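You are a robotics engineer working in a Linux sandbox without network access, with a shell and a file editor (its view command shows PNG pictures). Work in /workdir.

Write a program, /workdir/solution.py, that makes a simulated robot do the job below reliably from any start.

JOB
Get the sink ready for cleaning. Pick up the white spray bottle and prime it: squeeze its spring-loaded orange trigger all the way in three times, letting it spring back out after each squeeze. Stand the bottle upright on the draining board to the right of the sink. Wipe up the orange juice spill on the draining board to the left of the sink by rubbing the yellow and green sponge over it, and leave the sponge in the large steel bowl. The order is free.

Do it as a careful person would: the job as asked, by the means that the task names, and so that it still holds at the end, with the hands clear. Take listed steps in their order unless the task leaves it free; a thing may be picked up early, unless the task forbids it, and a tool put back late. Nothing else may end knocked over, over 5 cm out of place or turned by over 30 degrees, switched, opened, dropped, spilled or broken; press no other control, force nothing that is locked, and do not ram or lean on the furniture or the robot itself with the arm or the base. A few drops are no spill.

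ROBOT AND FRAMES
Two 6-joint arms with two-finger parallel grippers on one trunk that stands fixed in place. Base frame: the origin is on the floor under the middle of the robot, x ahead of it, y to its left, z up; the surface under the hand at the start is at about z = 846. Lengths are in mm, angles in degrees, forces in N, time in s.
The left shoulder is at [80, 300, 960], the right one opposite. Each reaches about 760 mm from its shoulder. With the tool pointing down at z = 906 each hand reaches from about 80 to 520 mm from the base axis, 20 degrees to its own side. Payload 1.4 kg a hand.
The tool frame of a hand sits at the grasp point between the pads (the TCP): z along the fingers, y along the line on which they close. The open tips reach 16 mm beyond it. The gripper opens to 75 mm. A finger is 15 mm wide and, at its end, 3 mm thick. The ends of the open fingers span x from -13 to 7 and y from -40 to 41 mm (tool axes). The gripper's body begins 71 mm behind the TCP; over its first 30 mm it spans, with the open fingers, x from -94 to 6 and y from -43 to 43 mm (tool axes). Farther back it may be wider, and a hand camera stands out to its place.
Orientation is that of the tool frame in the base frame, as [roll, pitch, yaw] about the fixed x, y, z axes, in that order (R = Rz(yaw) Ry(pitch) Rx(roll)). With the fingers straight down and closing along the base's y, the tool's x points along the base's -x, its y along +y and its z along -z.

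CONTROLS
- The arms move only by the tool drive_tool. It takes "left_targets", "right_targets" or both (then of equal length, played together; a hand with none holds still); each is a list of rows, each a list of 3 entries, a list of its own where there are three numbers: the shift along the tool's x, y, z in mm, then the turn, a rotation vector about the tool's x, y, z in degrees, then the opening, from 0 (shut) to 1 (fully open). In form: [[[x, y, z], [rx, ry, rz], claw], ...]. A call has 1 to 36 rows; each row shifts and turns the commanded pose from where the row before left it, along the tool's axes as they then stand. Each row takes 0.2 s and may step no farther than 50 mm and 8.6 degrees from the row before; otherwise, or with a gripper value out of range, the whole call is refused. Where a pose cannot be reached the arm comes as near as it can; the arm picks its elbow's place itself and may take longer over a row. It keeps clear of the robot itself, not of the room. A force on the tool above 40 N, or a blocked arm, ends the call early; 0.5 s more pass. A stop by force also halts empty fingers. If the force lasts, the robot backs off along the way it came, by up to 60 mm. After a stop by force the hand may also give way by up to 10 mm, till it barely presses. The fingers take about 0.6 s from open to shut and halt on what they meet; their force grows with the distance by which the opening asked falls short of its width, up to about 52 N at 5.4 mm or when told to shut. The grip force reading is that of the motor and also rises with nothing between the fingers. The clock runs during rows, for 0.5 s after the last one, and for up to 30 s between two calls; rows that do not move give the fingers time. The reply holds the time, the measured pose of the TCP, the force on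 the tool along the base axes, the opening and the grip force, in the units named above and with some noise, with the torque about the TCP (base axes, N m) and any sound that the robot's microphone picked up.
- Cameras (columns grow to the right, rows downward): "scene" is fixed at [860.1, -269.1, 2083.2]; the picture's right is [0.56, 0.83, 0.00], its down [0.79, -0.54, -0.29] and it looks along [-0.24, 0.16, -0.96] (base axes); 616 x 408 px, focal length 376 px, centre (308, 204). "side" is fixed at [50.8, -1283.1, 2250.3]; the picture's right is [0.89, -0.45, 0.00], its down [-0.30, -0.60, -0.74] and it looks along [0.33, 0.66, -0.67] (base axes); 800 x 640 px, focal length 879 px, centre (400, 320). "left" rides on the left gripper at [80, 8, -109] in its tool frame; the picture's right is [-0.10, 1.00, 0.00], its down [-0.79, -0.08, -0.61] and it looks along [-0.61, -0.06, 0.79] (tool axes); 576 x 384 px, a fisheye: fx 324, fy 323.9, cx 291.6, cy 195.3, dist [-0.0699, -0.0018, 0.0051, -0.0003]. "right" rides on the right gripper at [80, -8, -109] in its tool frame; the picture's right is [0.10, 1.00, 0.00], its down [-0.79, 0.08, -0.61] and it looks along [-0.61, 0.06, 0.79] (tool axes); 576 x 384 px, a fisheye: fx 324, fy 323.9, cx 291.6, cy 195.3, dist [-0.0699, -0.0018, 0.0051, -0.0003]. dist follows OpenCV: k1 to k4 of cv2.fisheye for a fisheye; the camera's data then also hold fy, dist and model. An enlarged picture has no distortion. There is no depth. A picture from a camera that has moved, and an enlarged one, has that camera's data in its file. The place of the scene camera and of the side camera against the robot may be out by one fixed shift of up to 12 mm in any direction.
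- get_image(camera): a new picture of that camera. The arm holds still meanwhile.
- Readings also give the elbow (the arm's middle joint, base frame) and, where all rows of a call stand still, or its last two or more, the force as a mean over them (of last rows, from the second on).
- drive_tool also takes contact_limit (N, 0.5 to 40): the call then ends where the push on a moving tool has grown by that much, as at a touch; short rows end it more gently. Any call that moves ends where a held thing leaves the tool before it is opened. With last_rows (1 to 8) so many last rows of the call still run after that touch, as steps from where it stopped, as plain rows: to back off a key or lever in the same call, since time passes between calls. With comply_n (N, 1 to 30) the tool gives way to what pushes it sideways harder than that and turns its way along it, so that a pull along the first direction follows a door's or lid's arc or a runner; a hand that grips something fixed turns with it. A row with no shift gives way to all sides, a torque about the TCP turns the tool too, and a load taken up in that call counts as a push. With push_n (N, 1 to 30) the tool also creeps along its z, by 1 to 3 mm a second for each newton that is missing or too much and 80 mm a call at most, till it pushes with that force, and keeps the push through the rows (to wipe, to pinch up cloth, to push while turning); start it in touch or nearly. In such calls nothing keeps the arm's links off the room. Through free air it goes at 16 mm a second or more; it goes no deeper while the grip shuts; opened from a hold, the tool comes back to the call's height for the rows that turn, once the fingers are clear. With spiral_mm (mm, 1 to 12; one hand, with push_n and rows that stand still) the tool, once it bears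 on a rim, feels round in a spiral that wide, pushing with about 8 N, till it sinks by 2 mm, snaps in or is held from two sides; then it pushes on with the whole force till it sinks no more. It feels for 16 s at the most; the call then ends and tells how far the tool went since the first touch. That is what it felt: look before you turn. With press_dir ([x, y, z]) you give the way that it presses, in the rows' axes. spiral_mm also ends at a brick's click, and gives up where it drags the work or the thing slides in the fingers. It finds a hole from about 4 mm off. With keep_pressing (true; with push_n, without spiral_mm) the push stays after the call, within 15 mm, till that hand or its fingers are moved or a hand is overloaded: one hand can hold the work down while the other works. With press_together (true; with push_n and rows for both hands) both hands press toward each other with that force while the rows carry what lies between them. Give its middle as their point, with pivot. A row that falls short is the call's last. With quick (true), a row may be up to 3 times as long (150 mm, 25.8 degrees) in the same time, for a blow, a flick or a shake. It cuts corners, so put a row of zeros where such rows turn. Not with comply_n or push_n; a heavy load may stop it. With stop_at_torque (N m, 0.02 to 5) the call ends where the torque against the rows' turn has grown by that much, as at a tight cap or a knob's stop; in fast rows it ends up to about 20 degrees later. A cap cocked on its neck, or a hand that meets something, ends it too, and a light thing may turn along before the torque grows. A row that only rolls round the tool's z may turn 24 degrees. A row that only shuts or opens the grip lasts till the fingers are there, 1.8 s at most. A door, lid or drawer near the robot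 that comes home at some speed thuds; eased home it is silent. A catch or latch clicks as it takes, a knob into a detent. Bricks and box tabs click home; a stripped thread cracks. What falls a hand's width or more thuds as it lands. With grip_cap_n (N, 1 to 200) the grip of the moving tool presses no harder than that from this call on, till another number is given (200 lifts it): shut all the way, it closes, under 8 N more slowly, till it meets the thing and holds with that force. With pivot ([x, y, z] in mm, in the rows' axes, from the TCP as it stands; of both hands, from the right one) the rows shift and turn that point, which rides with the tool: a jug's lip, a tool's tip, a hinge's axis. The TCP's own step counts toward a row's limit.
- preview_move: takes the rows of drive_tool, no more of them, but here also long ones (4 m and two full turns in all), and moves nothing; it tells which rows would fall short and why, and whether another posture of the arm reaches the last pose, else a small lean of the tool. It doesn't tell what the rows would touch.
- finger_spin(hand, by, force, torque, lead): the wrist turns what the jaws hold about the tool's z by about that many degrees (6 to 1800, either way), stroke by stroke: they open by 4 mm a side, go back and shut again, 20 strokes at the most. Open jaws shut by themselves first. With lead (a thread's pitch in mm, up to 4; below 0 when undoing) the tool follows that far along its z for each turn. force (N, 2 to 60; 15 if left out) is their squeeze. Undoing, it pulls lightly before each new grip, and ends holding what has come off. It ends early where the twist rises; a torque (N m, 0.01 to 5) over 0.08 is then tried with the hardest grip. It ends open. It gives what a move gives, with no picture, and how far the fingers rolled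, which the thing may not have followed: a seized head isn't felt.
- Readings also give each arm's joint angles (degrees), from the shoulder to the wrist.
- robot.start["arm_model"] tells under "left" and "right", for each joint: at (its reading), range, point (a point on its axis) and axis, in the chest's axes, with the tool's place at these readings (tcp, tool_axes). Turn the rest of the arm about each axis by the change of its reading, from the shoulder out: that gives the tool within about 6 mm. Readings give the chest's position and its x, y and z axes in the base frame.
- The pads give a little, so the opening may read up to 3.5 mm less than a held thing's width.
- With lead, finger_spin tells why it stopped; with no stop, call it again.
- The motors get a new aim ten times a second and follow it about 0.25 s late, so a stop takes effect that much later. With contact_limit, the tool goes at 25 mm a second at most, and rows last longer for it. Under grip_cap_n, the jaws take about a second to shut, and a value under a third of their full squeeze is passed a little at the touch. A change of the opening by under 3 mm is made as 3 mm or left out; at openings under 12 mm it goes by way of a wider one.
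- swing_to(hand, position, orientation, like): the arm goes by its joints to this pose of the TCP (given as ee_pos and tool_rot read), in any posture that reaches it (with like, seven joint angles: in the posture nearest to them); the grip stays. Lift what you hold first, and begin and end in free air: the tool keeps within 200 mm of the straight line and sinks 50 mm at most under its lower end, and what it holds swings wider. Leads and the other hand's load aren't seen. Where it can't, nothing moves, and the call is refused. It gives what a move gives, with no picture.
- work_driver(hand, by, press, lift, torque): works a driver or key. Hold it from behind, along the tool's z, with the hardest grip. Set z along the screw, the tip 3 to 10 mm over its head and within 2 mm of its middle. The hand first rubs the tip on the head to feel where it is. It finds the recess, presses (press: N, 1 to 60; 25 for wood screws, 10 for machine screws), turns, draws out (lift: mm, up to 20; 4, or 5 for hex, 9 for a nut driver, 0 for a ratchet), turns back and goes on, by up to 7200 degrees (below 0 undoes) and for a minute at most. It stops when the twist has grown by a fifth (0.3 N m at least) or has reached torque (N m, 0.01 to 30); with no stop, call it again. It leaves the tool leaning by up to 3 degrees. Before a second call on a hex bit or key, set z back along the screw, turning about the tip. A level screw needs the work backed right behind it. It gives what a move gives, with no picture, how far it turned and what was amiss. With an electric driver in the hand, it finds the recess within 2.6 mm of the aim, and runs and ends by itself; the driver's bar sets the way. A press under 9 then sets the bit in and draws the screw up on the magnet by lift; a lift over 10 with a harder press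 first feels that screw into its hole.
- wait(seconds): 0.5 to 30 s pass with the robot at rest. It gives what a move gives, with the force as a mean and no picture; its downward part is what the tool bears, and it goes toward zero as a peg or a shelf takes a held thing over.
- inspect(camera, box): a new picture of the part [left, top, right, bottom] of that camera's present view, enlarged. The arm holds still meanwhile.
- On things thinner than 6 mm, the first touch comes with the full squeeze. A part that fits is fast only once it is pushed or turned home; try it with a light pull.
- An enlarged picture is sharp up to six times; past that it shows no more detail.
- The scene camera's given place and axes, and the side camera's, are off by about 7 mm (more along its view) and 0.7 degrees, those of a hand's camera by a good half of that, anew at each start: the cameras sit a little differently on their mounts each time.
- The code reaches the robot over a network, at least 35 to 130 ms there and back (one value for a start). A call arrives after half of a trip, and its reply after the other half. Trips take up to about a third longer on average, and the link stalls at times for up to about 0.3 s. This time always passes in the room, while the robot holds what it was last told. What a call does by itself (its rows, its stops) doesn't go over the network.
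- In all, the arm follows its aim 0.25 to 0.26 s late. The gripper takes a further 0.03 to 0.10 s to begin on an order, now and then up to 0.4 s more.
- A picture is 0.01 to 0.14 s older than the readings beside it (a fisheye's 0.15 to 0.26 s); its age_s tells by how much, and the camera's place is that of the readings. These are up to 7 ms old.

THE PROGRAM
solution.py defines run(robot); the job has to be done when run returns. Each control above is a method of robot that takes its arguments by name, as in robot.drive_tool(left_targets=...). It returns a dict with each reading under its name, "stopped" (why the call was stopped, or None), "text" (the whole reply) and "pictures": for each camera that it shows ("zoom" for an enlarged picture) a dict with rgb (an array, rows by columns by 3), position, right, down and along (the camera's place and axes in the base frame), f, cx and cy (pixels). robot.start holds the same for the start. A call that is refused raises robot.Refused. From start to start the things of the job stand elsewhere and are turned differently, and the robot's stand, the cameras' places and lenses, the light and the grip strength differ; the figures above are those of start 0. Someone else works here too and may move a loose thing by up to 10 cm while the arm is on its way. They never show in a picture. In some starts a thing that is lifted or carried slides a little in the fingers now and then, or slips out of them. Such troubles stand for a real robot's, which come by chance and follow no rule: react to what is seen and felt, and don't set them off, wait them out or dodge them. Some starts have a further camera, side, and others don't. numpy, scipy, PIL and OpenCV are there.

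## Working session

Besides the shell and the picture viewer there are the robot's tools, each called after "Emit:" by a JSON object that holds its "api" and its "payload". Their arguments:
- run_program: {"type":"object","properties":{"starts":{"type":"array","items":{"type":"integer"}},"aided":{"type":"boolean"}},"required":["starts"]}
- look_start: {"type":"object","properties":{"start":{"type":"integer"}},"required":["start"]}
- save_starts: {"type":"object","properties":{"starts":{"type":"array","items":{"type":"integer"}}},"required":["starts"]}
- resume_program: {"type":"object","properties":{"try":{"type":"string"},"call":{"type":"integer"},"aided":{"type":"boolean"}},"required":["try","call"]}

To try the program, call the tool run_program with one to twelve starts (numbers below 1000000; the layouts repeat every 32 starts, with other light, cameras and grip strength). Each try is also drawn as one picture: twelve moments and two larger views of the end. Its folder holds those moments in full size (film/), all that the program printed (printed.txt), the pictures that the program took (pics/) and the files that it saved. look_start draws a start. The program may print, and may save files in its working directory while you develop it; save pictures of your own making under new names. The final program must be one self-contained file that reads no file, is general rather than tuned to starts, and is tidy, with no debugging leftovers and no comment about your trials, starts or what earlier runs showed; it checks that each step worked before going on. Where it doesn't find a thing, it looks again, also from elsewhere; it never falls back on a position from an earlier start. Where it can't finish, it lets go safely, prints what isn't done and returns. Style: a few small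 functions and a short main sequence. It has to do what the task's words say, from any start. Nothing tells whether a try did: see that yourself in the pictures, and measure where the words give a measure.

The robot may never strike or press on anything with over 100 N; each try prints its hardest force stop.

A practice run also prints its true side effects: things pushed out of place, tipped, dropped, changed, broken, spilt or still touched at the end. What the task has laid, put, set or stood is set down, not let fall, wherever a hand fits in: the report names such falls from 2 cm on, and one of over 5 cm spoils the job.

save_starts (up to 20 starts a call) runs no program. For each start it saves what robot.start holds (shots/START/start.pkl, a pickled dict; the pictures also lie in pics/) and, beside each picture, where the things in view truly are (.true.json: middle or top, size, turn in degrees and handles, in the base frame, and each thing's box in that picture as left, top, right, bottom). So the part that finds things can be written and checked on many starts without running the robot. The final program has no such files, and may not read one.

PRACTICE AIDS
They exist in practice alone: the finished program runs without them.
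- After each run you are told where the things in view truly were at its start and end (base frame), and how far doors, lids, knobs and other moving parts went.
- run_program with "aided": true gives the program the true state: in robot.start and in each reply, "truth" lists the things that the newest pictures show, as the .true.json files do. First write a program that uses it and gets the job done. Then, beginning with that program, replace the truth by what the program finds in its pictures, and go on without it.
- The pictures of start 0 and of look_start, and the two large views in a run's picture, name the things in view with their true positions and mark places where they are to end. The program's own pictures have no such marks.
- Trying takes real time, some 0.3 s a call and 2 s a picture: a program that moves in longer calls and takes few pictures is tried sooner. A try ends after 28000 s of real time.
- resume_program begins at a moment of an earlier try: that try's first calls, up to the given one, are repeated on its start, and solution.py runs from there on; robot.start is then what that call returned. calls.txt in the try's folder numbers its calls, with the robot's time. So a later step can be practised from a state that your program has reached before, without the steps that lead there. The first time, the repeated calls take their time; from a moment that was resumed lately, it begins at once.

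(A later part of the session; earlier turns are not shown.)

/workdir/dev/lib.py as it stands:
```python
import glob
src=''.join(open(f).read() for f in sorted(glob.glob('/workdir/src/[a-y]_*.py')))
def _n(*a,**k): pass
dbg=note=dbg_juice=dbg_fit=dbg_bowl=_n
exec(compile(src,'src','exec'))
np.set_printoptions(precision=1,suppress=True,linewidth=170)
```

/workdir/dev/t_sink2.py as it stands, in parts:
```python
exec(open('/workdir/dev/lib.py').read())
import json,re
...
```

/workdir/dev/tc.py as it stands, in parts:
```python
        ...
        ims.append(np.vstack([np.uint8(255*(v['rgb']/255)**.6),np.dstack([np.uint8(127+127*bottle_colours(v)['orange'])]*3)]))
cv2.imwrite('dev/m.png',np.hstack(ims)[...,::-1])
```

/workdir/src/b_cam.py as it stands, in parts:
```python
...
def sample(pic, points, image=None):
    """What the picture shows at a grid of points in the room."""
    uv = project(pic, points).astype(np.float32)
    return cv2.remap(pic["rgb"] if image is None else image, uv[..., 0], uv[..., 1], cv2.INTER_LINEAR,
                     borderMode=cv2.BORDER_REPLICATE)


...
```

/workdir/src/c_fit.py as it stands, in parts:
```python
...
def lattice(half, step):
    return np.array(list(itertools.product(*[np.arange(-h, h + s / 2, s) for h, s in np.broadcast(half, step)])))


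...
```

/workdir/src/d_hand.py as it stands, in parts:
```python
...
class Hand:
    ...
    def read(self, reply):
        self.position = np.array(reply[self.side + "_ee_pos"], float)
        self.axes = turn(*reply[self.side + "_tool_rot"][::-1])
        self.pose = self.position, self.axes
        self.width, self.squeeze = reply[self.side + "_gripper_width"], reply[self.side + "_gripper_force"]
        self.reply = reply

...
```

Emit:
{"api": "run_program", "payload": {"starts": [31,200,237,274,311,348,385,422,459,496]}}

```text
start 31: the simulator could not run this start; take another

start 200: the program ran to its end; ended at 337 s after 161 calls; force stops 0; side effects: none; picture: runs/036_start200/film.png
truly, at the start (base frame, mm): spray bottle middle [620.0, 104.0, 832.0], turned 28.0 degrees; spray bottle trigger middle [587.0, 87.0, 922.0], turned to -0.0 degrees (shut 0.0, open 20.0); right draining board top [655.0, -285.0, 846.0], turned -90.0 degrees; sponge middle [467.0, 526.0, 863.0]; large steel bowl middle [725.0, 521.0, 919.0], turned -90.0 degrees; black cupboard door middle [371.0, 381.0, 473.0], turned to 0.0 degrees (shut 0.0, open 92.0); white cupboard door middle [371.0, -161.0, 473.0], turned to 0.0 degrees (shut 0.0, open 110.0)
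truly, at the end (base frame, mm): spray bottle middle [571.0, -279.0, 981.0], turned -180.0 degrees; spray bottle trigger middle [607.0, -278.0, 1072.0], turned to -0.0 degrees (shut 0.0, open 20.0); right draining board top [655.0, -285.0, 846.0], turned -90.0 degrees; sponge middle [773.0, 532.0, 868.0]; large steel bowl middle [725.0, 521.0, 919.0], turned -90.0 degrees; stop cock middle [253.0, 702.0, 1160.0], turned to 90.0 degrees (shut 0.0, open 90.0)
truly, parts that move: spray bottle trigger turns from 0 (shut) to 20 (open) degrees: -0 at the start, -0 to 20 on the way, -0 at the end; black cupboard door turns from 0 (shut) to 92 (open) degrees: 0 at the start, 0 to 0 on the way, 0 at the end; white cupboard door turns from 0 (shut) to 110 (open) degrees: 0 at the start, 0 to 0 on the way, 0 at the end; stop cock turns from 0 (shut) to 90 (open) degrees: 90 at the start, 90 to 90 on the way, 90 at the end; tap lever turns from 0 (shut) to 90 (open) degrees: 0 at the start, 0 to 0 on the way, 0 at the end; socket switch turns from -9 (shut) to 9 (open) degrees: -9 at the start, -9 to -9 on the way, -9 at the end

start 237: the program ran to its end; ended at 301 s after 152 calls; force stops 0; side effects: none; picture: runs/036_start237/film.png
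truly, at the start (base frame, mm): spray bottle middle [629.0, 137.0, 832.0], turned 32.0 degrees; spray bottle trigger middle [598.0, 117.0, 922.0], turned to -0.0 degrees (shut 0.0, open 20.0); right draining board top [655.0, -335.0, 846.0], turned -90.0 degrees; sponge middle [432.0, 515.0, 863.0]; large steel bowl middle [725.0, 471.0, 919.0], turned -90.0 degrees; black cupboard door middle [371.0, 331.0, 473.0], turned to 0.0 degrees (shut 0.0, open 92.0); white cupboard door middle [371.0, -211.0, 473.0], turned to 0.0 degrees (shut 0.0, open 110.0)
truly, at the end (base frame, mm): spray bottle middle [567.0, -332.0, 981.0], turned 179.0 degrees; spray bottle trigger middle [604.0, -332.0, 1072.0], turned to -0.0 degrees (shut 0.0, open 20.0); right draining board top [655.0, -335.0, 846.0], turned -90.0 degrees; sponge middle [789.0, 442.0, 876.0]; large steel bowl middle [725.0, 471.0, 919.0], turned -90.0 degrees; stop cock middle [253.0, 652.0, 1160.0], turned to 90.0 degrees (shut 0.0, open 90.0)
truly, parts that move: spray bottle trigger turns from 0 (shut) to 20 (open) degrees: -0 at the start, -0 to 20 on the way, -0 at the end; black cupboard door turns from 0 (shut) to 92 (open) degrees: 0 at the start, 0 to 0 on the way, 0 at the end; white cupboard door turns from 0 (shut) to 110 (open) degrees: 0 at the start, 0 to 0 on the way, 0 at the end; stop cock turns from 0 (shut) to 90 (open) degrees: 90 at the start, 90 to 90 on the way, 90 at the end; tap lever turns from 0 (shut) to 90 (open) degrees: 0 at the start, 0 to 0 on the way, 0 at the end; socket switch turns from -9 (shut) to 9 (open) degrees: -9 at the start, -9 to -9 on the way, -9 at the end

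start 274: the program ran to its end; ended at 288 s after 149 calls; force stops 0; side effects: none; picture: runs/036_start274/film.png
truly, at the start (base frame, mm): spray bottle middle [536.0, -34.0, 832.0], turned 6.0 degrees; spray bottle trigger middle [499.0, -38.0, 922.0], turned to -0.0 degrees (shut 0.0, open 20.0); right draining board top [605.0, -335.0, 846.0], turned -90.0 degrees; sponge middle [406.0, 461.0, 862.0]; large steel bowl middle [675.0, 471.0, 919.0], turned -90.0 degrees; black cupboard door middle [321.0, 331.0, 473.0], turned to 0.0 degrees (shut 0.0, open 92.0); white cupboard door middle [321.0, -211.0, 473.0], turned to 0.0 degrees (shut 0.0, open 110.0)
truly, at the end (base frame, mm): spray bottle middle [518.0, -336.0, 981.0], turned 180.0 degrees; spray bottle trigger middle [555.0, -337.0, 1072.0], turned to -0.0 degrees (shut 0.0, open 20.0); right draining board top [605.0, -335.0, 846.0], turned -90.0 degrees; sponge middle [714.0, 437.0, 870.0]; large steel bowl middle [675.0, 471.0, 919.0], turned -90.0 degrees
truly, parts that move: spray bottle trigger turns from 0 (shut) to 20 (open) degrees: -0 at the start, -0 to 20 on the way, -0 at the end; black cupboard door turns from 0 (shut) to 92 (open) degrees: 0 at the start, 0 to 0 on the way, 0 at the end; white cupboard door turns from 0 (shut) to 110 (open) degrees: 0 at the start, 0 to 0 on the way, 0 at the end; stop cock turns from 0 (shut) to 90 (open) degrees: 90 at the start, 90 to 90 on the way, 90 at the end; tap lever turns from 0 (shut) to 90 (open) degrees: 0 at the start, 0 to 0 on the way, 0 at the end

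start 311: the program ran to its end; ended at 233 s after 119 calls; force stops 0; side effects: none; picture: runs/036_start311/film.png
truly, at the start (base frame, mm): spray bottle middle [564.0, 7.0, 832.0], turned -120.0 degrees; spray bottle trigger middle [582.0, 39.0, 922.0], turned to -0.0 degrees (shut 0.0, open 20.0); right draining board top [605.0, -335.0, 846.0], turned -90.0 degrees; sponge middle [400.0, 509.0, 863.0]; large steel bowl middle [675.0, 471.0, 919.0], turned -90.0 degrees; black cupboard door middle [321.0, 331.0, 473.0], turned to 0.0 degrees (shut 0.0, open 92.0); white cupboard door middle [321.0, -211.0, 473.0], turned to 0.0 degrees (shut 0.0, open 110.0)
truly, at the end (base frame, mm): spray bottle middle [520.0, -315.0, 981.0], turned 179.0 degrees; spray bottle trigger middle [557.0, -316.0, 1072.0], turned to -0.0 degrees (shut 0.0, open 20.0); right draining board top [605.0, -335.0, 846.0], turned -90.0 degrees; sponge middle [718.0, 446.0, 870.0]; large steel bowl middle [675.0, 471.0, 919.0], turned -90.0 degrees; stop cock middle [203.0, 652.0, 1160.0], turned to 90.0 degrees (shut 0.0, open 90.0)
truly, parts that move: spray bottle trigger turns from 0 (shut) to 20 (open) degrees: -0 at the start, -0 to 20 on the way, -0 at the end; black cupboard door turns from 0 (shut) to 92 (open) degrees: 0 at the start, 0 to 0 on the way, 0 at the end; white cupboard door turns from 0 (shut) to 110 (open) degrees: 0 at the start, 0 to 0 on the way, 0 at the end; stop cock turns from 0 (shut) to 90 (open) degrees: 90 at the start, 90 to 90 on the way, 90 at the end; tap lever turns from 0 (shut) to 90 (open) degrees: 0 at the start, 0 to 0 on the way, 0 at the end

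start 348: the program ran to its end; ended at 244 s after 124 calls; force stops 0; side effects: none; picture: runs/036_start348/film.png
truly, at the start (base frame, mm): spray bottle middle [514.0, 108.0, 832.0], turned -122.0 degrees; spray bottle trigger middle [534.0, 139.0, 922.0], turned to -0.0 degrees (shut 0.0, open 20.0); right draining board top [605.0, -335.0, 846.0], turned -90.0 degrees; sponge middle [398.0, 551.0, 863.0]; large steel bowl middle [675.0, 471.0, 919.0], turned -90.0 degrees; black cupboard door middle [321.0, 331.0, 473.0], turned to 0.0 degrees (shut 0.0, open 92.0); white cupboard door middle [321.0, -211.0, 473.0], turned to 0.0 degrees (shut 0.0, open 110.0)
truly, at the end (base frame, mm): spray bottle middle [530.0, -338.0, 981.0], turned -179.0 degrees; spray bottle trigger middle [567.0, -337.0, 1072.0], turned to -0.0 degrees (shut 0.0, open 20.0); right draining board top [605.0, -335.0, 846.0], turned -90.0 degrees; sponge middle [732.0, 476.0, 871.0]; large steel bowl middle [675.0, 471.0, 919.0], turned -90.0 degrees; stop cock middle [203.0, 652.0, 1160.0], turned to 90.0 degrees (shut 0.0, open 90.0)
truly, parts that move: spray bottle trigger turns from 0 (shut) to 20 (open) degrees: -0 at the start, -0 to 20 on the way, -0 at the end; black cupboard door turns from 0 (shut) to 92 (open) degrees: 0 at the start, 0 to 0 on the way, 0 at the end; white cupboard door turns from 0 (shut) to 110 (open) degrees: 0 at the start, 0 to 0 on the way, 0 at the end; stop cock turns from 0 (shut) to 90 (open) degrees: 90 at the start, 90 to 90 on the way, 90 at the end; tap lever turns from 0 (shut) to 90 (open) degrees: 0 at the start, 0 to 0 on the way, 0 at the end

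start 385: the program ran to its end; ended at 299 s after 148 calls; force stops 0; side effects: none; picture: runs/036_start385/film.png
truly, at the start (base frame, mm): spray bottle middle [457.0, 8.0, 832.0], turned 90.0 degrees; spray bottle trigger middle [457.0, -28.0, 922.0], turned to -0.0 degrees (shut 0.0, open 20.0); right draining board top [605.0, -435.0, 846.0], turned -90.0 degrees; sponge middle [376.0, 363.0, 862.0]; large steel bowl middle [675.0, 371.0, 919.0], turned -90.0 degrees; stop cock middle [203.0, 552.0, 1160.0], turned to 90.0 degrees (shut 0.0, open 90.0); black cupboard door middle [321.0, 231.0, 473.0], turned to 0.0 degrees (shut 0.0, open 92.0); white cupboard door middle [321.0, -311.0, 473.0], turned to 0.0 degrees (shut 0.0, open 110.0)
truly, at the end (base frame, mm): spray bottle middle [516.0, -424.0, 981.0], turned 178.0 degrees; spray bottle trigger middle [552.0, -425.0, 1072.0], turned to -0.0 degrees (shut 0.0, open 20.0); right draining board top [605.0, -435.0, 846.0], turned -90.0 degrees; sponge middle [733.0, 367.0, 872.0]; large steel bowl middle [675.0, 371.0, 919.0], turned -90.0 degrees; stop cock middle [203.0, 552.0, 1160.0], turned to 90.0 degrees (shut 0.0, open 90.0)
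truly, parts that move: spray bottle trigger turns from 0 (shut) to 20 (open) degrees: -0 at the start, -0 to 20 on the way, -0 at the end; stop cock turns from 0 (shut) to 90 (open) degrees: 90 at the start, 90 to 90 on the way, 90 at the end; black cupboard door turns from 0 (shut) to 92 (open) degrees: 0 at the start, 0 to 0 on the way, 0 at the end; white cupboard door turns from 0 (shut) to 110 (open) degrees: 0 at the start, 0 to 0 on the way, 0 at the end; tap lever turns from 0 (shut) to 90 (open) degrees: 0 at the start, 0 to 0 on the way, 0 at the end

start 422: the program ran to its end; ended at 224 s after 119 calls; force stops 0; side effects: none; picture: runs/036_start422/film.png
truly, at the start (base frame, mm): spray bottle middle [580.0, -54.0, 832.0], turned 138.0 degrees; spray bottle trigger middle [607.0, -78.0, 922.0], turned to -0.0 degrees (shut 0.0, open 20.0); right draining board top [605.0, -435.0, 846.0], turned -90.0 degrees; sponge middle [397.0, 443.0, 863.0]; large steel bowl middle [675.0, 371.0, 919.0], turned -90.0 degrees; black cupboard door middle [321.0, 231.0, 473.0], turned to 0.0 degrees (shut 0.0, open 92.0); white cupboard door middle [321.0, -311.0, 473.0], turned to 0.0 degrees (shut 0.0, open 110.0); stop cock middle [203.0, 552.0, 1160.0], turned to 90.0 degrees (shut 0.0, open 90.0)
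truly, at the end (base frame, mm): spray bottle middle [522.0, -436.0, 981.0], turned 180.0 degrees; spray bottle trigger middle [559.0, -436.0, 1072.0], turned to -0.0 degrees (shut 0.0, open 20.0); right draining board top [605.0, -435.0, 846.0], turned -90.0 degrees; sponge middle [736.0, 366.0, 872.0]; large steel bowl middle [675.0, 371.0, 919.0], turned -90.0 degrees
truly, parts that move: spray bottle trigger turns from 0 (shut) to 20 (open) degrees: -0 at the start, -0 to 20 on the way, -0 at the end; black cupboard door turns from 0 (shut) to 92 (open) degrees: 0 at the start, 0 to 0 on the way, 0 at the end; white cupboard door turns from 0 (shut) to 110 (open) degrees: 0 at the start, 0 to 0 on the way, 0 at the end; stop cock turns from 0 (shut) to 90 (open) degrees: 90 at the start, 90 to 90 on the way, 90 at the end; tap lever turns from 0 (shut) to 90 (open) degrees: 0 at the start, 0 to 0 on the way, 0 at the end

start 459: the program ran to its end; ended at 239 s after 127 calls; force stops 0; side effects: none; picture: runs/036_start459/film.png
truly, at the start (base frame, mm): spray bottle middle [509.0, 14.0, 832.0], turned -96.0 degrees; spray bottle trigger middle [513.0, 51.0, 922.0], turned to -0.0 degrees (shut 0.0, open 20.0); right draining board top [605.0, -435.0, 846.0], turned -90.0 degrees; sponge middle [410.0, 450.0, 863.0]; large steel bowl middle [675.0, 371.0, 919.0], turned -90.0 degrees; stop cock middle [203.0, 552.0, 1160.0], turned to 90.0 degrees (shut 0.0, open 90.0); black cupboard door middle [321.0, 231.0, 473.0], turned to 0.0 degrees (shut 0.0, open 92.0); white cupboard door middle [321.0, -311.0, 473.0], turned to 0.0 degrees (shut 0.0, open 110.0)
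truly, at the end (base frame, mm): spray bottle middle [516.0, -434.0, 981.0], turned 180.0 degrees; spray bottle trigger middle [553.0, -434.0, 1072.0], turned to -0.0 degrees (shut 0.0, open 20.0); right draining board top [605.0, -435.0, 846.0], turned -90.0 degrees; sponge middle [720.0, 372.0, 869.0]; large steel bowl middle [675.0, 371.0, 919.0], turned -90.0 degrees; stop cock middle [203.0, 552.0, 1160.0], turned to 90.0 degrees (shut 0.0, open 90.0)
truly, parts that move: spray bottle trigger turns from 0 (shut) to 20 (open) degrees: -0 at the start, -0 to 20 on the way, -0 at the end; stop cock turns from 0 (shut) to 90 (open) degrees: 90 at the start, 90 to 90 on the way, 90 at the end; black cupboard door turns from 0 (shut) to 92 (open) degrees: 0 at the start, 0 to 0 on the way, 0 at the end; white cupboard door turns from 0 (shut) to 110 (open) degrees: 0 at the start, 0 to 0 on the way, 0 at the end; tap lever turns from 0 (shut) to 90 (open) degrees: 0 at the start, 0 to 0 on the way, 0 at the end

start 496: the program ran to its end; ended at 302 s after 148 calls; force stops 0; side effects: none; picture: runs/036_start496/film.png
truly, at the start (base frame, mm): spray bottle middle [602.0, 108.0, 832.0], turned -6.0 degrees; spray bottle trigger middle [565.0, 112.0, 922.0], turned to -0.0 degrees (shut 0.0, open 20.0); right draining board top [605.0, -285.0, 846.0], turned -90.0 degrees; sponge middle [398.0, 599.0, 863.0]; large steel bowl middle [675.0, 521.0, 919.0], turned -90.0 degrees; black cupboard door middle [321.0, 381.0, 473.0], turned to 0.0 degrees (shut 0.0, open 92.0); white cupboard door middle [321.0, -161.0, 473.0], turned to 0.0 degrees (shut 0.0, open 110.0)
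truly, at the end (base frame, mm): spray bottle middle [511.0, -280.0, 981.0], turned -179.0 degrees; spray bottle trigger middle [547.0, -279.0, 1072.0], turned to -0.0 degrees (shut 0.0, open 20.0); right draining board top [605.0, -285.0, 846.0], turned -90.0 degrees; sponge middle [742.0, 522.0, 873.0]; large steel bowl middle [675.0, 521.0, 919.0], turned -90.0 degrees; stop cock middle [203.0, 702.0, 1160.0], turned to 90.0 degrees (shut 0.0, open 90.0)
truly, parts that move: spray bottle trigger turns from 0 (shut) to 20 (open) degrees: -0 at the start, -0 to 20 on the way, -0 at the end; black cupboard door turns from 0 (shut) to 92 (open) degrees: 0 at the start, 0 to 0 on the way, 0 at the end; white cupboard door turns from 0 (shut) to 110 (open) degrees: 0 at the start, 0 to 0 on the way, 0 at the end; stop cock turns from 0 (shut) to 90 (open) degrees: 90 at the start, 90 to 90 on the way, 90 at the end; tap lever turns from 0 (shut) to 90 (open) degrees: 0 at the start, 0 to 0 on the way, 0 at the end; socket switch turns from -9 (shut) to 9 (open) degrees: -9 at the start, -9 to -9 on the way, -9 at the end
```

```bash
cd /workdir && cp solution.py dev/final_036.py; for d in runs/036*; do echo "== $d: $(cat $d/printed.txt 2>/dev/null | tr '\n' ' ')"; done; ls runs/036_start200 runs/036_start200/film; sed -n 1,8p runs/036_start200/calls.txt | cut -c1-250; grep -n 'grip_cap_n.\{0,4\}50' runs/036_start200/calls.txt | cut -c1-300
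```

```text
== runs/036_start200: 
== runs/036_start237: 
== runs/036_start274: 
== runs/036_start311: 
== runs/036_start348: 
== runs/036_start385: 
== runs/036_start422: 
== runs/036_start459: 
== runs/036_start496: 
runs/036_start200:
calls.txt
film
film.png
pics
printed.txt
solution.py

runs/036_start200/film:
00_0s.png
01_20s.png
02_58s.png
03_77s.png
04_99s.png
05_130s.png
06_157s.png
07_176s.png
08_215s.png
09_269s.png
10_300s.png
11_337s.png
1 2.1 s drive_tool
2 2.9 s drive_tool
3 3.0 s get_image
4 5.9 s drive_tool
5 6.7 s drive_tool
6 6.8 s get_image
7 7.7 s get_image
8 7.8 s get_image
```

View /workdir/runs/036_start200/film.png

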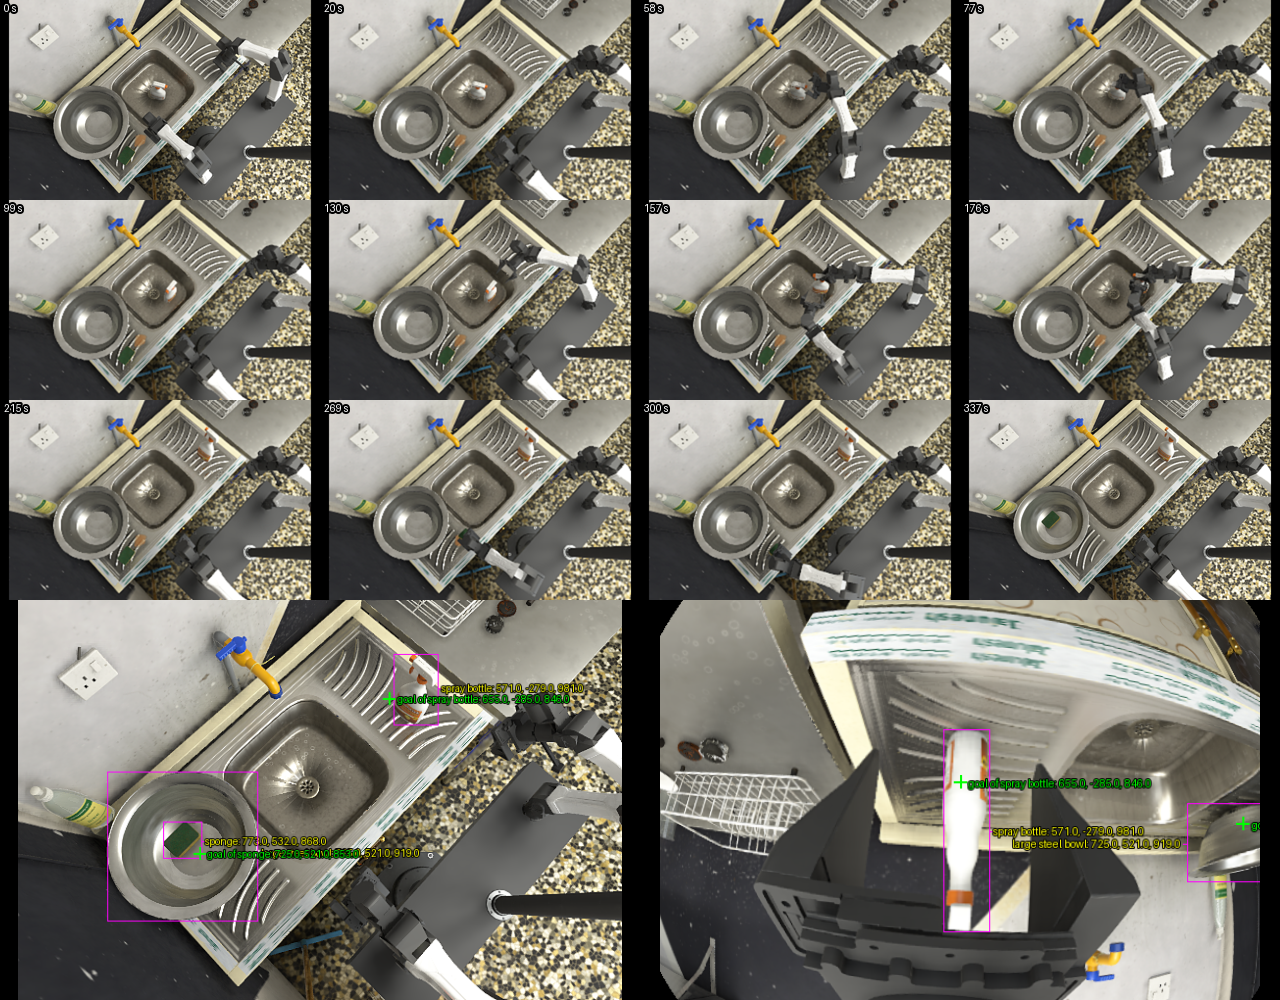

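```bash
cd /workdir && cat > dev/ends.py <<'P'
exec(open('/workdir/dev/lib.py').read())
import json,sys
def load(f):
    j=json.load(open(f[:-3]+'json')); p={k:(np.array(v) if isinstance(v,list) else v) for k,v in j.items()}
    p['rgb']=cv2.imread(f); return p
T=[]
for d in sorted(glob.glob('runs/'+sys.argv[1]+'*')):
    if not glob.glob(d+'/film/*'): continue
    cam=load(sorted(glob.glob(d+'/pics/*_scene.png'))[1]); end=cv2.imread(sorted(glob.glob(d+'/film/*.png'))[-1])
    g=np.array([560,50,846.])+lattice((290,640,0),2.5).reshape(233,-1,3)
    a,b=[sample(cam,g,im)[::-1,::-1] for im in (cam['rgb'],end)]
    t=np.ascontiguousarray(np.hstack([a[:,:230],b])); cv2.putText(t,d.split('start')[1],(5,22),0,.7,(0,0,255),2); T.append(t)
while len(T)%2: T.append(0*T[0])
cv2.imwrite('dev/m.png',np.vstack([np.hstack(T[i:i+2]) for i in range(0,len(T),2)]))
P
python3 dev/ends.py 036
```

```text
(no output)
```

View /workdir/dev/m.png

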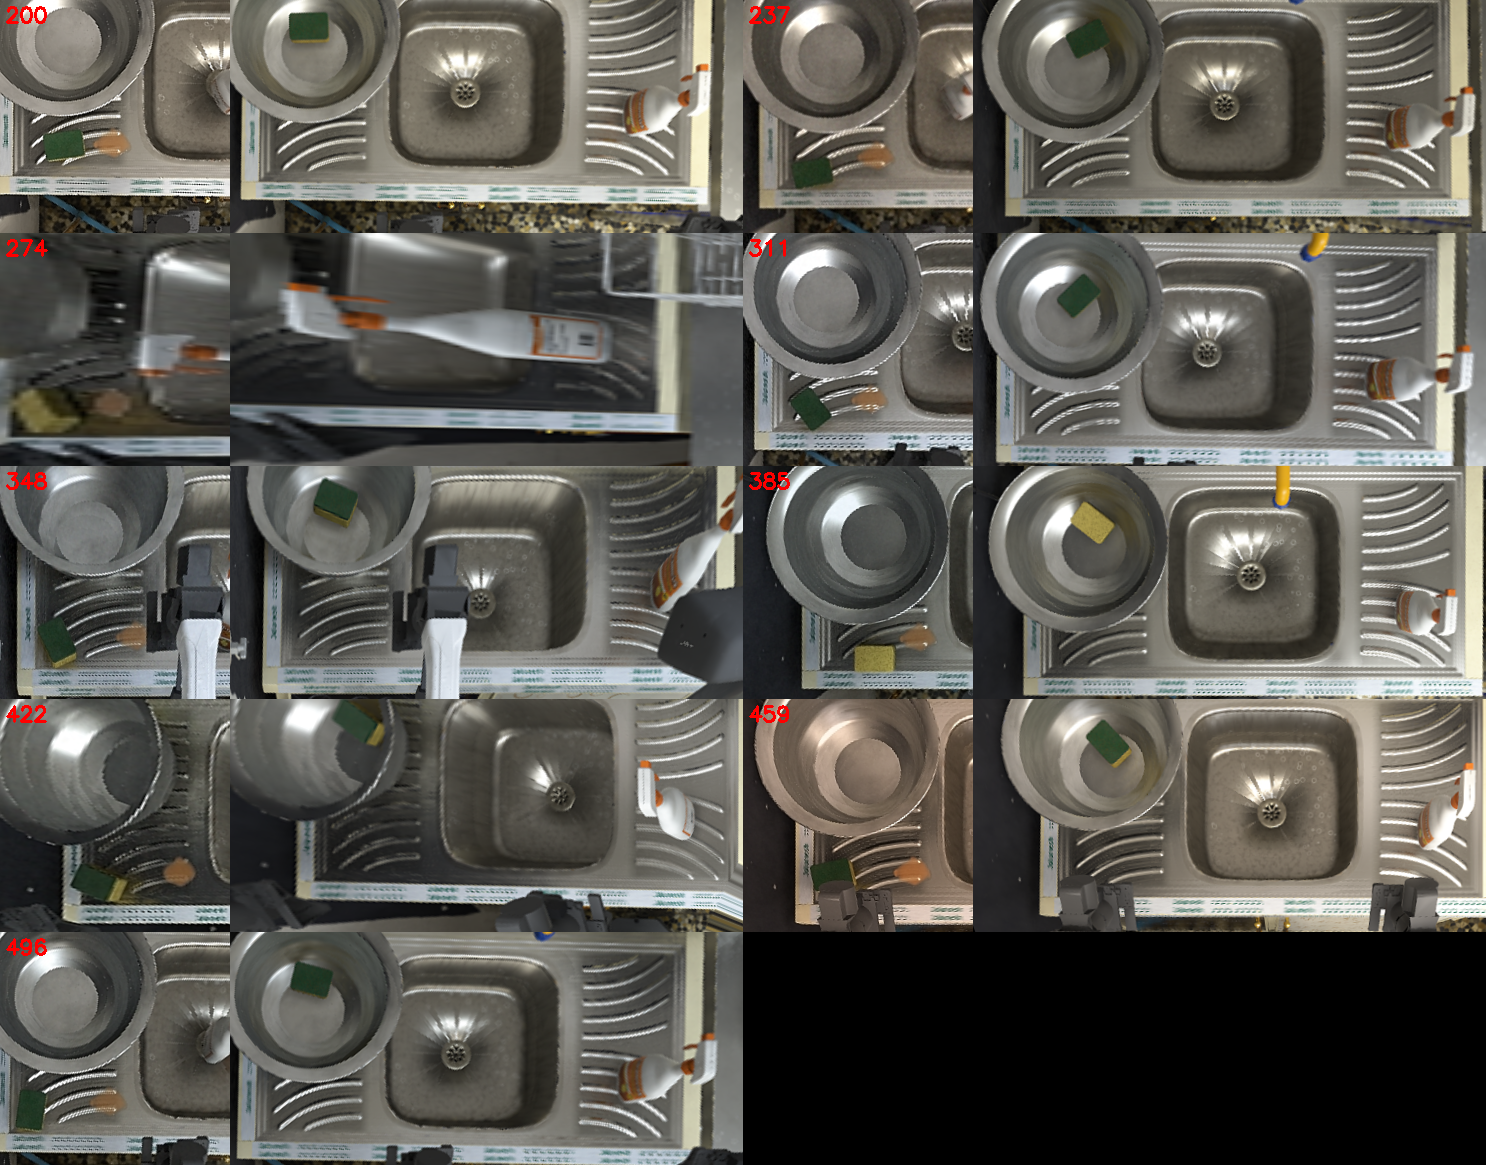

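Emit:
{"api": "run_program", "payload": {"starts": [1024,1058,1091,1124,1157,1191,1225,1258,1292,1326,1359,1407]}}

```text
start 1024: the program ran to its end; ended at 297 s after 149 calls; force stops 0; side effects: none; picture: runs/037_start1024/film.png
truly, at the start (base frame, mm): spray bottle middle [551.0, 31.0, 832.0], turned 82.0 degrees; spray bottle trigger middle [545.0, -6.0, 922.0], turned to -0.0 degrees (shut 0.0, open 20.0); right draining board top [655.0, -385.0, 846.0], turned -90.0 degrees; sponge middle [442.0, 448.0, 864.0]; large steel bowl middle [725.0, 421.0, 919.0], turned -90.0 degrees; black cupboard door middle [371.0, 281.0, 473.0], turned to 0.0 degrees (shut 0.0, open 92.0); white cupboard door middle [371.0, -261.0, 473.0], turned to 0.0 degrees (shut 0.0, open 110.0); stop cock middle [253.0, 602.0, 1160.0], turned to 90.0 degrees (shut 0.0, open 90.0)
truly, at the end (base frame, mm): spray bottle middle [571.0, -385.0, 981.0], turned 179.0 degrees; spray bottle trigger middle [608.0, -386.0, 1072.0], turned to -0.0 degrees (shut 0.0, open 20.0); right draining board top [655.0, -385.0, 846.0], turned -90.0 degrees; sponge middle [800.0, 429.0, 875.0]; large steel bowl middle [725.0, 421.0, 919.0], turned -90.0 degrees; stop cock middle [253.0, 602.0, 1160.0], turned to 90.0 degrees (shut 0.0, open 90.0)
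truly, parts that move: spray bottle trigger turns from 0 (shut) to 20 (open) degrees: -0 at the start, -0 to 20 on the way, -0 at the end; black cupboard door turns from 0 (shut) to 92 (open) degrees: 0 at the start, 0 to 0 on the way, 0 at the end; white cupboard door turns from 0 (shut) to 110 (open) degrees: 0 at the start, 0 to 0 on the way, 0 at the end; stop cock turns from 0 (shut) to 90 (open) degrees: 90 at the start, 90 to 90 on the way, 90 at the end; tap lever turns from 0 (shut) to 90 (open) degrees: 0 at the start, 0 to 0 on the way, 0 at the end; socket switch turns from -9 (shut) to 9 (open) degrees: -9 at the start, -9 to -9 on the way, -9 at the end

start 1058: the program ran to its end; ended at 249 s after 123 calls; force stops 0; side effects: none; picture: runs/037_start1058/film.png
truly, at the start (base frame, mm): spray bottle middle [462.0, 108.0, 832.0], turned -120.0 degrees; spray bottle trigger middle [481.0, 140.0, 922.0], turned to -0.0 degrees (shut 0.0, open 20.0); right draining board top [605.0, -335.0, 846.0], turned -90.0 degrees; sponge middle [413.0, 546.0, 863.0]; large steel bowl middle [675.0, 471.0, 919.0], turned -90.0 degrees; white cupboard door middle [321.0, -211.0, 473.0], turned to 0.0 degrees (shut 0.0, open 110.0)
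truly, at the end (base frame, mm): spray bottle middle [533.0, -339.0, 981.0], turned -178.0 degrees; spray bottle trigger middle [570.0, -338.0, 1072.0], turned to -0.0 degrees (shut 0.0, open 20.0); right draining board top [605.0, -335.0, 846.0], turned -90.0 degrees; sponge middle [723.0, 489.0, 870.0]; large steel bowl middle [675.0, 471.0, 919.0], turned -90.0 degrees; stop cock middle [203.0, 652.0, 1160.0], turned to 90.0 degrees (shut 0.0, open 90.0)
truly, parts that move: spray bottle trigger turns from 0 (shut) to 20 (open) degrees: -0 at the start, -0 to 20 on the way, -0 at the end; white cupboard door turns from 0 (shut) to 110 (open) degrees: 0 at the start, 0 to 0 on the way, 0 at the end; stop cock turns from 0 (shut) to 90 (open) degrees: 90 at the start, 90 to 90 on the way, 90 at the end; tap lever turns from 0 (shut) to 90 (open) degrees: 0 at the start, 0 to 0 on the way, 0 at the end; black cupboard door turns from 0 (shut) to 92 (open) degrees: 0 at the start, 0 to 0 on the way, 0 at the end

start 1091: the program ran to its end; ended at 238 s after 119 calls; force stops 0; side effects: none; picture: runs/037_start1091/film.png
truly, at the start (base frame, mm): spray bottle middle [501.0, 66.0, 832.0], turned 177.0 degrees; spray bottle trigger middle [538.0, 64.0, 922.0], turned to -0.0 degrees (shut 0.0, open 20.0); right draining board top [605.0, -385.0, 846.0], turned -90.0 degrees; sponge middle [413.0, 464.0, 863.0]; large steel bowl middle [675.0, 421.0, 919.0], turned -90.0 degrees; black cupboard door middle [321.0, 281.0, 473.0], turned to 0.0 degrees (shut 0.0, open 92.0); white cupboard door middle [321.0, -261.0, 473.0], turned to 0.0 degrees (shut 0.0, open 110.0)
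truly, at the end (base frame, mm): spray bottle middle [520.0, -380.0, 981.0], turned -178.0 degrees; spray bottle trigger middle [557.0, -379.0, 1072.0], turned to -0.0 degrees (shut 0.0, open 20.0); right draining board top [605.0, -385.0, 846.0], turned -90.0 degrees; sponge middle [723.0, 430.0, 869.0]; large steel bowl middle [675.0, 421.0, 919.0], turned -90.0 degrees
truly, parts that move: spray bottle trigger turns from 0 (shut) to 20 (open) degrees: -0 at the start, -0 to 20 on the way, -0 at the end; black cupboard door turns from 0 (shut) to 92 (open) degrees: 0 at the start, 0 to 0 on the way, 0 at the end; white cupboard door turns from 0 (shut) to 110 (open) degrees: 0 at the start, 0 to 0 on the way, 0 at the end; stop cock turns from 0 (shut) to 90 (open) degrees: 90 at the start, 90 to 90 on the way, 90 at the end

start 1124: the program ran to its end; ended at 537 s after 260 calls; force stops 0; side effects: none; picture: runs/037_start1124/film.png
truly, at the start (base frame, mm): spray bottle middle [692.0, 110.0, 832.0], turned -159.0 degrees; spray bottle trigger middle [726.0, 123.0, 922.0], turned to -0.0 degrees (shut 0.0, open 20.0); right draining board top [655.0, -335.0, 846.0], turned -90.0 degrees; sponge middle [435.0, 556.0, 863.0]; large steel bowl middle [710.0, 477.0, 919.0], turned 0.0 degrees; black cupboard door middle [371.0, 331.0, 473.0], turned to 0.0 degrees (shut 0.0, open 92.0); white cupboard door middle [371.0, -211.0, 473.0], turned to 0.0 degrees (shut 0.0, open 110.0)
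truly, at the end (base frame, mm): spray bottle middle [602.0, -326.0, 981.0], turned -179.0 degrees; spray bottle trigger middle [639.0, -325.0, 1072.0], turned to -0.0 degrees (shut 0.0, open 20.0); right draining board top [655.0, -335.0, 846.0], turned -90.0 degrees; sponge middle [772.0, 518.0, 874.0]; large steel bowl middle [710.0, 477.0, 919.0], turned 0.0 degrees; stop cock middle [253.0, 652.0, 1160.0], turned to 90.0 degrees (shut 0.0, open 90.0)
truly, parts that move: spray bottle trigger turns from 0 (shut) to 20 (open) degrees: -0 at the start, -0 to 20 on the way, -0 at the end; black cupboard door turns from 0 (shut) to 92 (open) degrees: 0 at the start, 0 to 0 on the way, 0 at the end; white cupboard door turns from 0 (shut) to 110 (open) degrees: 0 at the start, 0 to 0 on the way, 0 at the end; stop cock turns from 0 (shut) to 90 (open) degrees: 90 at the start, 90 to 90 on the way, 90 at the end; tap lever turns from 0 (shut) to 90 (open) degrees: 0 at the start, 0 to 0 on the way, 0 at the end
Trying again: stopped in row 3 (right hand): the arm was blocked.
Trying again: stopped in row 3 (right hand): the arm was blocked.
Trying again: stopped in row 7 (right hand): the arm was blocked.

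start 1157: the program ran to its end; ended at 357 s after 175 calls; force stops 0; side effects: none; picture: runs/037_start1157/film.png
truly, at the start (base frame, mm): spray bottle middle [696.0, 38.0, 832.0], turned 55.0 degrees; spray bottle trigger middle [674.0, 8.0, 922.0], turned to -0.0 degrees (shut 0.0, open 20.0); right draining board top [655.0, -335.0, 846.0], turned -90.0 degrees; sponge middle [446.0, 470.0, 863.0]; large steel bowl middle [725.0, 471.0, 919.0], turned -90.0 degrees; black cupboard door middle [371.0, 331.0, 473.0], turned to 0.0 degrees (shut 0.0, open 92.0); white cupboard door middle [371.0, -211.0, 473.0], turned to 0.0 degrees (shut 0.0, open 110.0)
truly, at the end (base frame, mm): spray bottle middle [582.0, -331.0, 981.0], turned 179.0 degrees; spray bottle trigger middle [618.0, -332.0, 1072.0], turned to -0.0 degrees (shut 0.0, open 20.0); right draining board top [655.0, -335.0, 846.0], turned -90.0 degrees; sponge middle [783.0, 439.0, 875.0]; large steel bowl middle [725.0, 471.0, 919.0], turned -90.0 degrees; stop cock middle [253.0, 652.0, 1160.0], turned to 90.0 degrees (shut 0.0, open 90.0)
truly, parts that move: spray bottle trigger turns from 0 (shut) to 20 (open) degrees: -0 at the start, -0 to 20 on the way, -0 at the end; black cupboard door turns from 0 (shut) to 92 (open) degrees: 0 at the start, 0 to 0 on the way, 0 at the end; white cupboard door turns from 0 (shut) to 110 (open) degrees: 0 at the start, 0 to 0 on the way, 0 at the end; stop cock turns from 0 (shut) to 90 (open) degrees: 90 at the start, 90 to 90 on the way, 90 at the end; tap lever turns from 0 (shut) to 90 (open) degrees: 0 at the start, 0 to 0 on the way, 0 at the end; socket switch turns from -9 (shut) to 9 (open) degrees: -9 at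 the start, -9 to -9 on the way, -9 at the end

start 1191: the program ran to its end; ended at 306 s after 151 calls; force stops 0; side effects: none; picture: runs/037_start1191/film.png
truly, at the start (base frame, mm): spray bottle middle [639.0, 94.0, 832.0], turned -21.0 degrees; spray bottle trigger middle [604.0, 107.0, 922.0], turned to -0.0 degrees (shut 0.0, open 20.0); right draining board top [605.0, -335.0, 846.0], turned -90.0 degrees; sponge middle [397.0, 567.0, 864.0]; large steel bowl middle [675.0, 471.0, 919.0], turned -90.0 degrees; black cupboard door middle [321.0, 331.0, 473.0], turned to 0.0 degrees (shut 0.0, open 92.0); white cupboard door middle [321.0, -211.0, 473.0], turned to 0.0 degrees (shut 0.0, open 110.0)
truly, at the end (base frame, mm): spray bottle middle [526.0, -326.0, 981.0], turned 179.0 degrees; spray bottle trigger middle [562.0, -327.0, 1072.0], turned to -0.0 degrees (shut 0.0, open 20.0); right draining board top [605.0, -335.0, 846.0], turned -90.0 degrees; sponge middle [728.0, 480.0, 871.0]; large steel bowl middle [675.0, 471.0, 919.0], turned -90.0 degrees; stop cock middle [203.0, 652.0, 1160.0], turned to 90.0 degrees (shut 0.0, open 90.0)
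truly, parts that move: spray bottle trigger turns from 0 (shut) to 20 (open) degrees: -0 at the start, -0 to 20 on the way, -0 at the end; black cupboard door turns from 0 (shut) to 92 (open) degrees: 0 at the start, 0 to 0 on the way, 0 at the end; white cupboard door turns from 0 (shut) to 110 (open) degrees: 0 at the start, 0 to 0 on the way, 0 at the end; stop cock turns from 0 (shut) to 90 (open) degrees: 90 at the start, 90 to 90 on the way, 90 at the end; tap lever turns from 0 (shut) to 90 (open) degrees: 0 at the start, 0 to 0 on the way, 0 at the end

start 1225: the program ran to its end; ended at 438 s after 208 calls; force stops 0; side effects: none; picture: runs/037_start1225/film.png
truly, at the start (base frame, mm): spray bottle middle [499.0, 27.0, 832.0], turned 89.0 degrees; spray bottle trigger middle [498.0, -10.0, 922.0], turned to -0.0 degrees (shut 0.0, open 20.0); right draining board top [605.0, -285.0, 846.0], turned -90.0 degrees; sponge middle [395.0, 599.0, 863.0]; large steel bowl middle [675.0, 521.0, 919.0], turned -90.0 degrees; black cupboard door middle [321.0, 381.0, 473.0], turned to 0.0 degrees (shut 0.0, open 92.0); white cupboard door middle [321.0, -161.0, 473.0], turned to 0.0 degrees (shut 0.0, open 110.0)
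truly, at the end (base frame, mm): spray bottle middle [517.0, -286.0, 981.0], turned -179.0 degrees; spray bottle trigger middle [553.0, -285.0, 1072.0], turned to -0.0 degrees (shut 0.0, open 20.0); right draining board top [605.0, -285.0, 846.0], turned -90.0 degrees; sponge middle [745.0, 538.0, 873.0]; large steel bowl middle [675.0, 521.0, 919.0], turned -90.0 degrees; stop cock middle [203.0, 702.0, 1160.0], turned to 90.0 degrees (shut 0.0, open 90.0)
truly, parts that move: spray bottle trigger turns from 0 (shut) to 20 (open) degrees: -0 at the start, -0 to 20 on the way, -0 at the end; black cupboard door turns from 0 (shut) to 92 (open) degrees: 0 at the start, 0 to 0 on the way, 0 at the end; white cupboard door turns from 0 (shut) to 110 (open) degrees: 0 at the start, 0 to 0 on the way, 0 at the end; stop cock turns from 0 (shut) to 90 (open) degrees: 90 at the start, 90 to 90 on the way, 90 at the end; tap lever turns from 0 (shut) to 90 (open) degrees: 0 at the start, 0 to 0 on the way, 0 at the end; socket switch turns from -9 (shut) to 9 (open) degrees: -9 at the start, -9 to -9 on the way, -9 at the end
Trying again: stopped in row 7 (left hand): the held thing left the tool.

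start 1258: the program ran to its end; ended at 250 s after 122 calls; force stops 0; side effects: none; picture: runs/037_start1258/film.png
truly, at the start (base frame, mm): spray bottle middle [583.0, -5.0, 832.0], turned -139.0 degrees; spray bottle trigger middle [611.0, 18.0, 922.0], turned to -0.0 degrees (shut 0.0, open 20.0); right draining board top [605.0, -385.0, 846.0], turned -90.0 degrees; sponge middle [398.0, 461.0, 863.0]; large steel bowl middle [675.0, 421.0, 919.0], turned -90.0 degrees; black cupboard door middle [321.0, 281.0, 473.0], turned to 0.0 degrees (shut 0.0, open 92.0); white cupboard door middle [321.0, -261.0, 473.0], turned to 0.0 degrees (shut 0.0, open 110.0)
truly, at the end (base frame, mm): spray bottle middle [508.0, -385.0, 981.0], turned -178.0 degrees; spray bottle trigger middle [545.0, -384.0, 1072.0], turned to -0.0 degrees (shut 0.0, open 20.0); right draining board top [605.0, -385.0, 846.0], turned -90.0 degrees; sponge middle [737.0, 419.0, 872.0]; large steel bowl middle [675.0, 421.0, 919.0], turned -90.0 degrees
truly, parts that move: spray bottle trigger turns from 0 (shut) to 20 (open) degrees: -0 at the start, -0 to 20 on the way, -0 at the end; black cupboard door turns from 0 (shut) to 92 (open) degrees: 0 at the start, 0 to 0 on the way, 0 at the end; white cupboard door turns from 0 (shut) to 110 (open) degrees: 0 at the start, 0 to 0 on the way, 0 at the end; stop cock turns from 0 (shut) to 90 (open) degrees: 90 at the start, 90 to 90 on the way, 90 at the end; tap lever turns from 0 (shut) to 90 (open) degrees: 0 at the start, 0 to 0 on the way, 0 at the end

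start 1292: the program ran to its end; ended at 243 s after 117 calls; force stops 0; side effects: none; picture: runs/037_start1292/film.png
truly, at the start (base frame, mm): spray bottle middle [569.0, 69.0, 832.0], turned -109.0 degrees; spray bottle trigger middle [581.0, 104.0, 922.0], turned to -0.0 degrees (shut 0.0, open 20.0); right draining board top [655.0, -335.0, 846.0], turned -90.0 degrees; sponge middle [453.0, 561.0, 863.0]; large steel bowl middle [725.0, 471.0, 919.0], turned -90.0 degrees; black cupboard door middle [371.0, 331.0, 473.0], turned to 0.0 degrees (shut 0.0, open 92.0); white cupboard door middle [371.0, -211.0, 473.0], turned to 0.0 degrees (shut 0.0, open 110.0)
truly, at the end (base frame, mm): spray bottle middle [561.0, -318.0, 981.0], turned 180.0 degrees; spray bottle trigger middle [598.0, -318.0, 1072.0], turned to -0.0 degrees (shut 0.0, open 20.0); right draining board top [655.0, -335.0, 846.0], turned -90.0 degrees; sponge middle [788.0, 433.0, 878.0]; large steel bowl middle [725.0, 471.0, 919.0], turned -90.0 degrees; stop cock middle [253.0, 652.0, 1160.0], turned to 90.0 degrees (shut 0.0, open 90.0)
truly, parts that move: spray bottle trigger turns from 0 (shut) to 20 (open) degrees: -0 at the start, -0 to 20 on the way, -0 at the end; black cupboard door turns from 0 (shut) to 92 (open) degrees: 0 at the start, 0 to 0 on the way, 0 at the end; white cupboard door turns from 0 (shut) to 110 (open) degrees: 0 at the start, 0 to 0 on the way, 0 at the end; stop cock turns from 0 (shut) to 90 (open) degrees: 90 at the start, 90 to 90 on the way, 90 at the end; tap lever turns from 0 (shut) to 90 (open) degrees: 0 at the start, 0 to 0 on the way, 0 at the end; socket switch turns from -9 (shut) to 9 (open) degrees: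 -9 at the start, -9 to -9 on the way, -9 at the end

start 1326: the program ran to its end; ended at 309 s after 149 calls; force stops 0; side effects: none; picture: runs/037_start1326/film.png
truly, at the start (base frame, mm): spray bottle middle [555.0, -3.0, 832.0], turned 26.0 degrees; spray bottle trigger middle [522.0, -19.0, 922.0], turned to -0.0 degrees (shut 0.0, open 20.0); right draining board top [605.0, -335.0, 846.0], turned -90.0 degrees; sponge middle [400.0, 509.0, 863.0]; large steel bowl middle [675.0, 471.0, 919.0], turned -90.0 degrees; black cupboard door middle [321.0, 331.0, 473.0], turned to 0.0 degrees (shut 0.0, open 92.0); white cupboard door middle [321.0, -211.0, 473.0], turned to 0.0 degrees (shut 0.0, open 110.0)
truly, at the end (base frame, mm): spray bottle middle [512.0, -322.0, 981.0], turned 179.0 degrees; spray bottle trigger middle [548.0, -322.0, 1072.0], turned to -0.0 degrees (shut 0.0, open 20.0); right draining board top [605.0, -335.0, 846.0], turned -90.0 degrees; sponge middle [723.0, 432.0, 873.0]; large steel bowl middle [675.0, 471.0, 919.0], turned -90.0 degrees; stop cock middle [203.0, 652.0, 1160.0], turned to 90.0 degrees (shut 0.0, open 90.0)
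truly, parts that move: spray bottle trigger turns from 0 (shut) to 20 (open) degrees: -0 at the start, -0 to 20 on the way, -0 at the end; black cupboard door turns from 0 (shut) to 92 (open) degrees: 0 at the start, 0 to 0 on the way, 0 at the end; white cupboard door turns from 0 (shut) to 110 (open) degrees: 0 at the start, 0 to 0 on the way, 0 at the end; stop cock turns from 0 (shut) to 90 (open) degrees: 90 at the start, 90 to 90 on the way, 90 at the end; tap lever turns from 0 (shut) to 90 (open) degrees: 0 at the start, 0 to 0 on the way, 0 at the end

start 1359: the program ran to its end; ended at 311 s after 151 calls; force stops 0; side effects: none; picture: runs/037_start1359/film.png
truly, at the start (base frame, mm): spray bottle middle [499.0, 104.0, 832.0], turned 52.0 degrees; spray bottle trigger middle [477.0, 75.0, 922.0], turned to -0.0 degrees (shut 0.0, open 20.0); right draining board top [605.0, -335.0, 846.0], turned -90.0 degrees; sponge middle [394.0, 462.0, 863.0]; large steel bowl middle [670.0, 477.0, 919.0], turned 92.0 degrees; black cupboard door middle [321.0, 331.0, 473.0], turned to 0.0 degrees (shut 0.0, open 92.0); white cupboard door middle [321.0, -211.0, 473.0], turned to 0.0 degrees (shut 0.0, open 110.0)
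truly, at the end (base frame, mm): spray bottle middle [519.0, -326.0, 981.0], turned 178.0 degrees; spray bottle trigger middle [556.0, -327.0, 1072.0], turned to -0.0 degrees (shut 0.0, open 20.0); right draining board top [605.0, -335.0, 846.0], turned -90.0 degrees; sponge middle [728.0, 500.0, 873.0]; large steel bowl middle [670.0, 477.0, 919.0], turned 92.0 degrees; stop cock middle [203.0, 652.0, 1160.0], turned to 90.0 degrees (shut 0.0, open 90.0)
truly, parts that move: spray bottle trigger turns from 0 (shut) to 20 (open) degrees: -0 at the start, -0 to 20 on the way, -0 at the end; black cupboard door turns from 0 (shut) to 92 (open) degrees: 0 at the start, 0 to 0 on the way, 0 at the end; white cupboard door turns from 0 (shut) to 110 (open) degrees: 0 at the start, 0 to 0 on the way, 0 at the end; stop cock turns from 0 (shut) to 90 (open) degrees: 90 at the start, 90 to 90 on the way, 90 at the end; tap lever turns from 0 (shut) to 90 (open) degrees: 0 at the start, 0 to 0 on the way, 0 at the end

start 1407: the simulator could not run this start; take another
```

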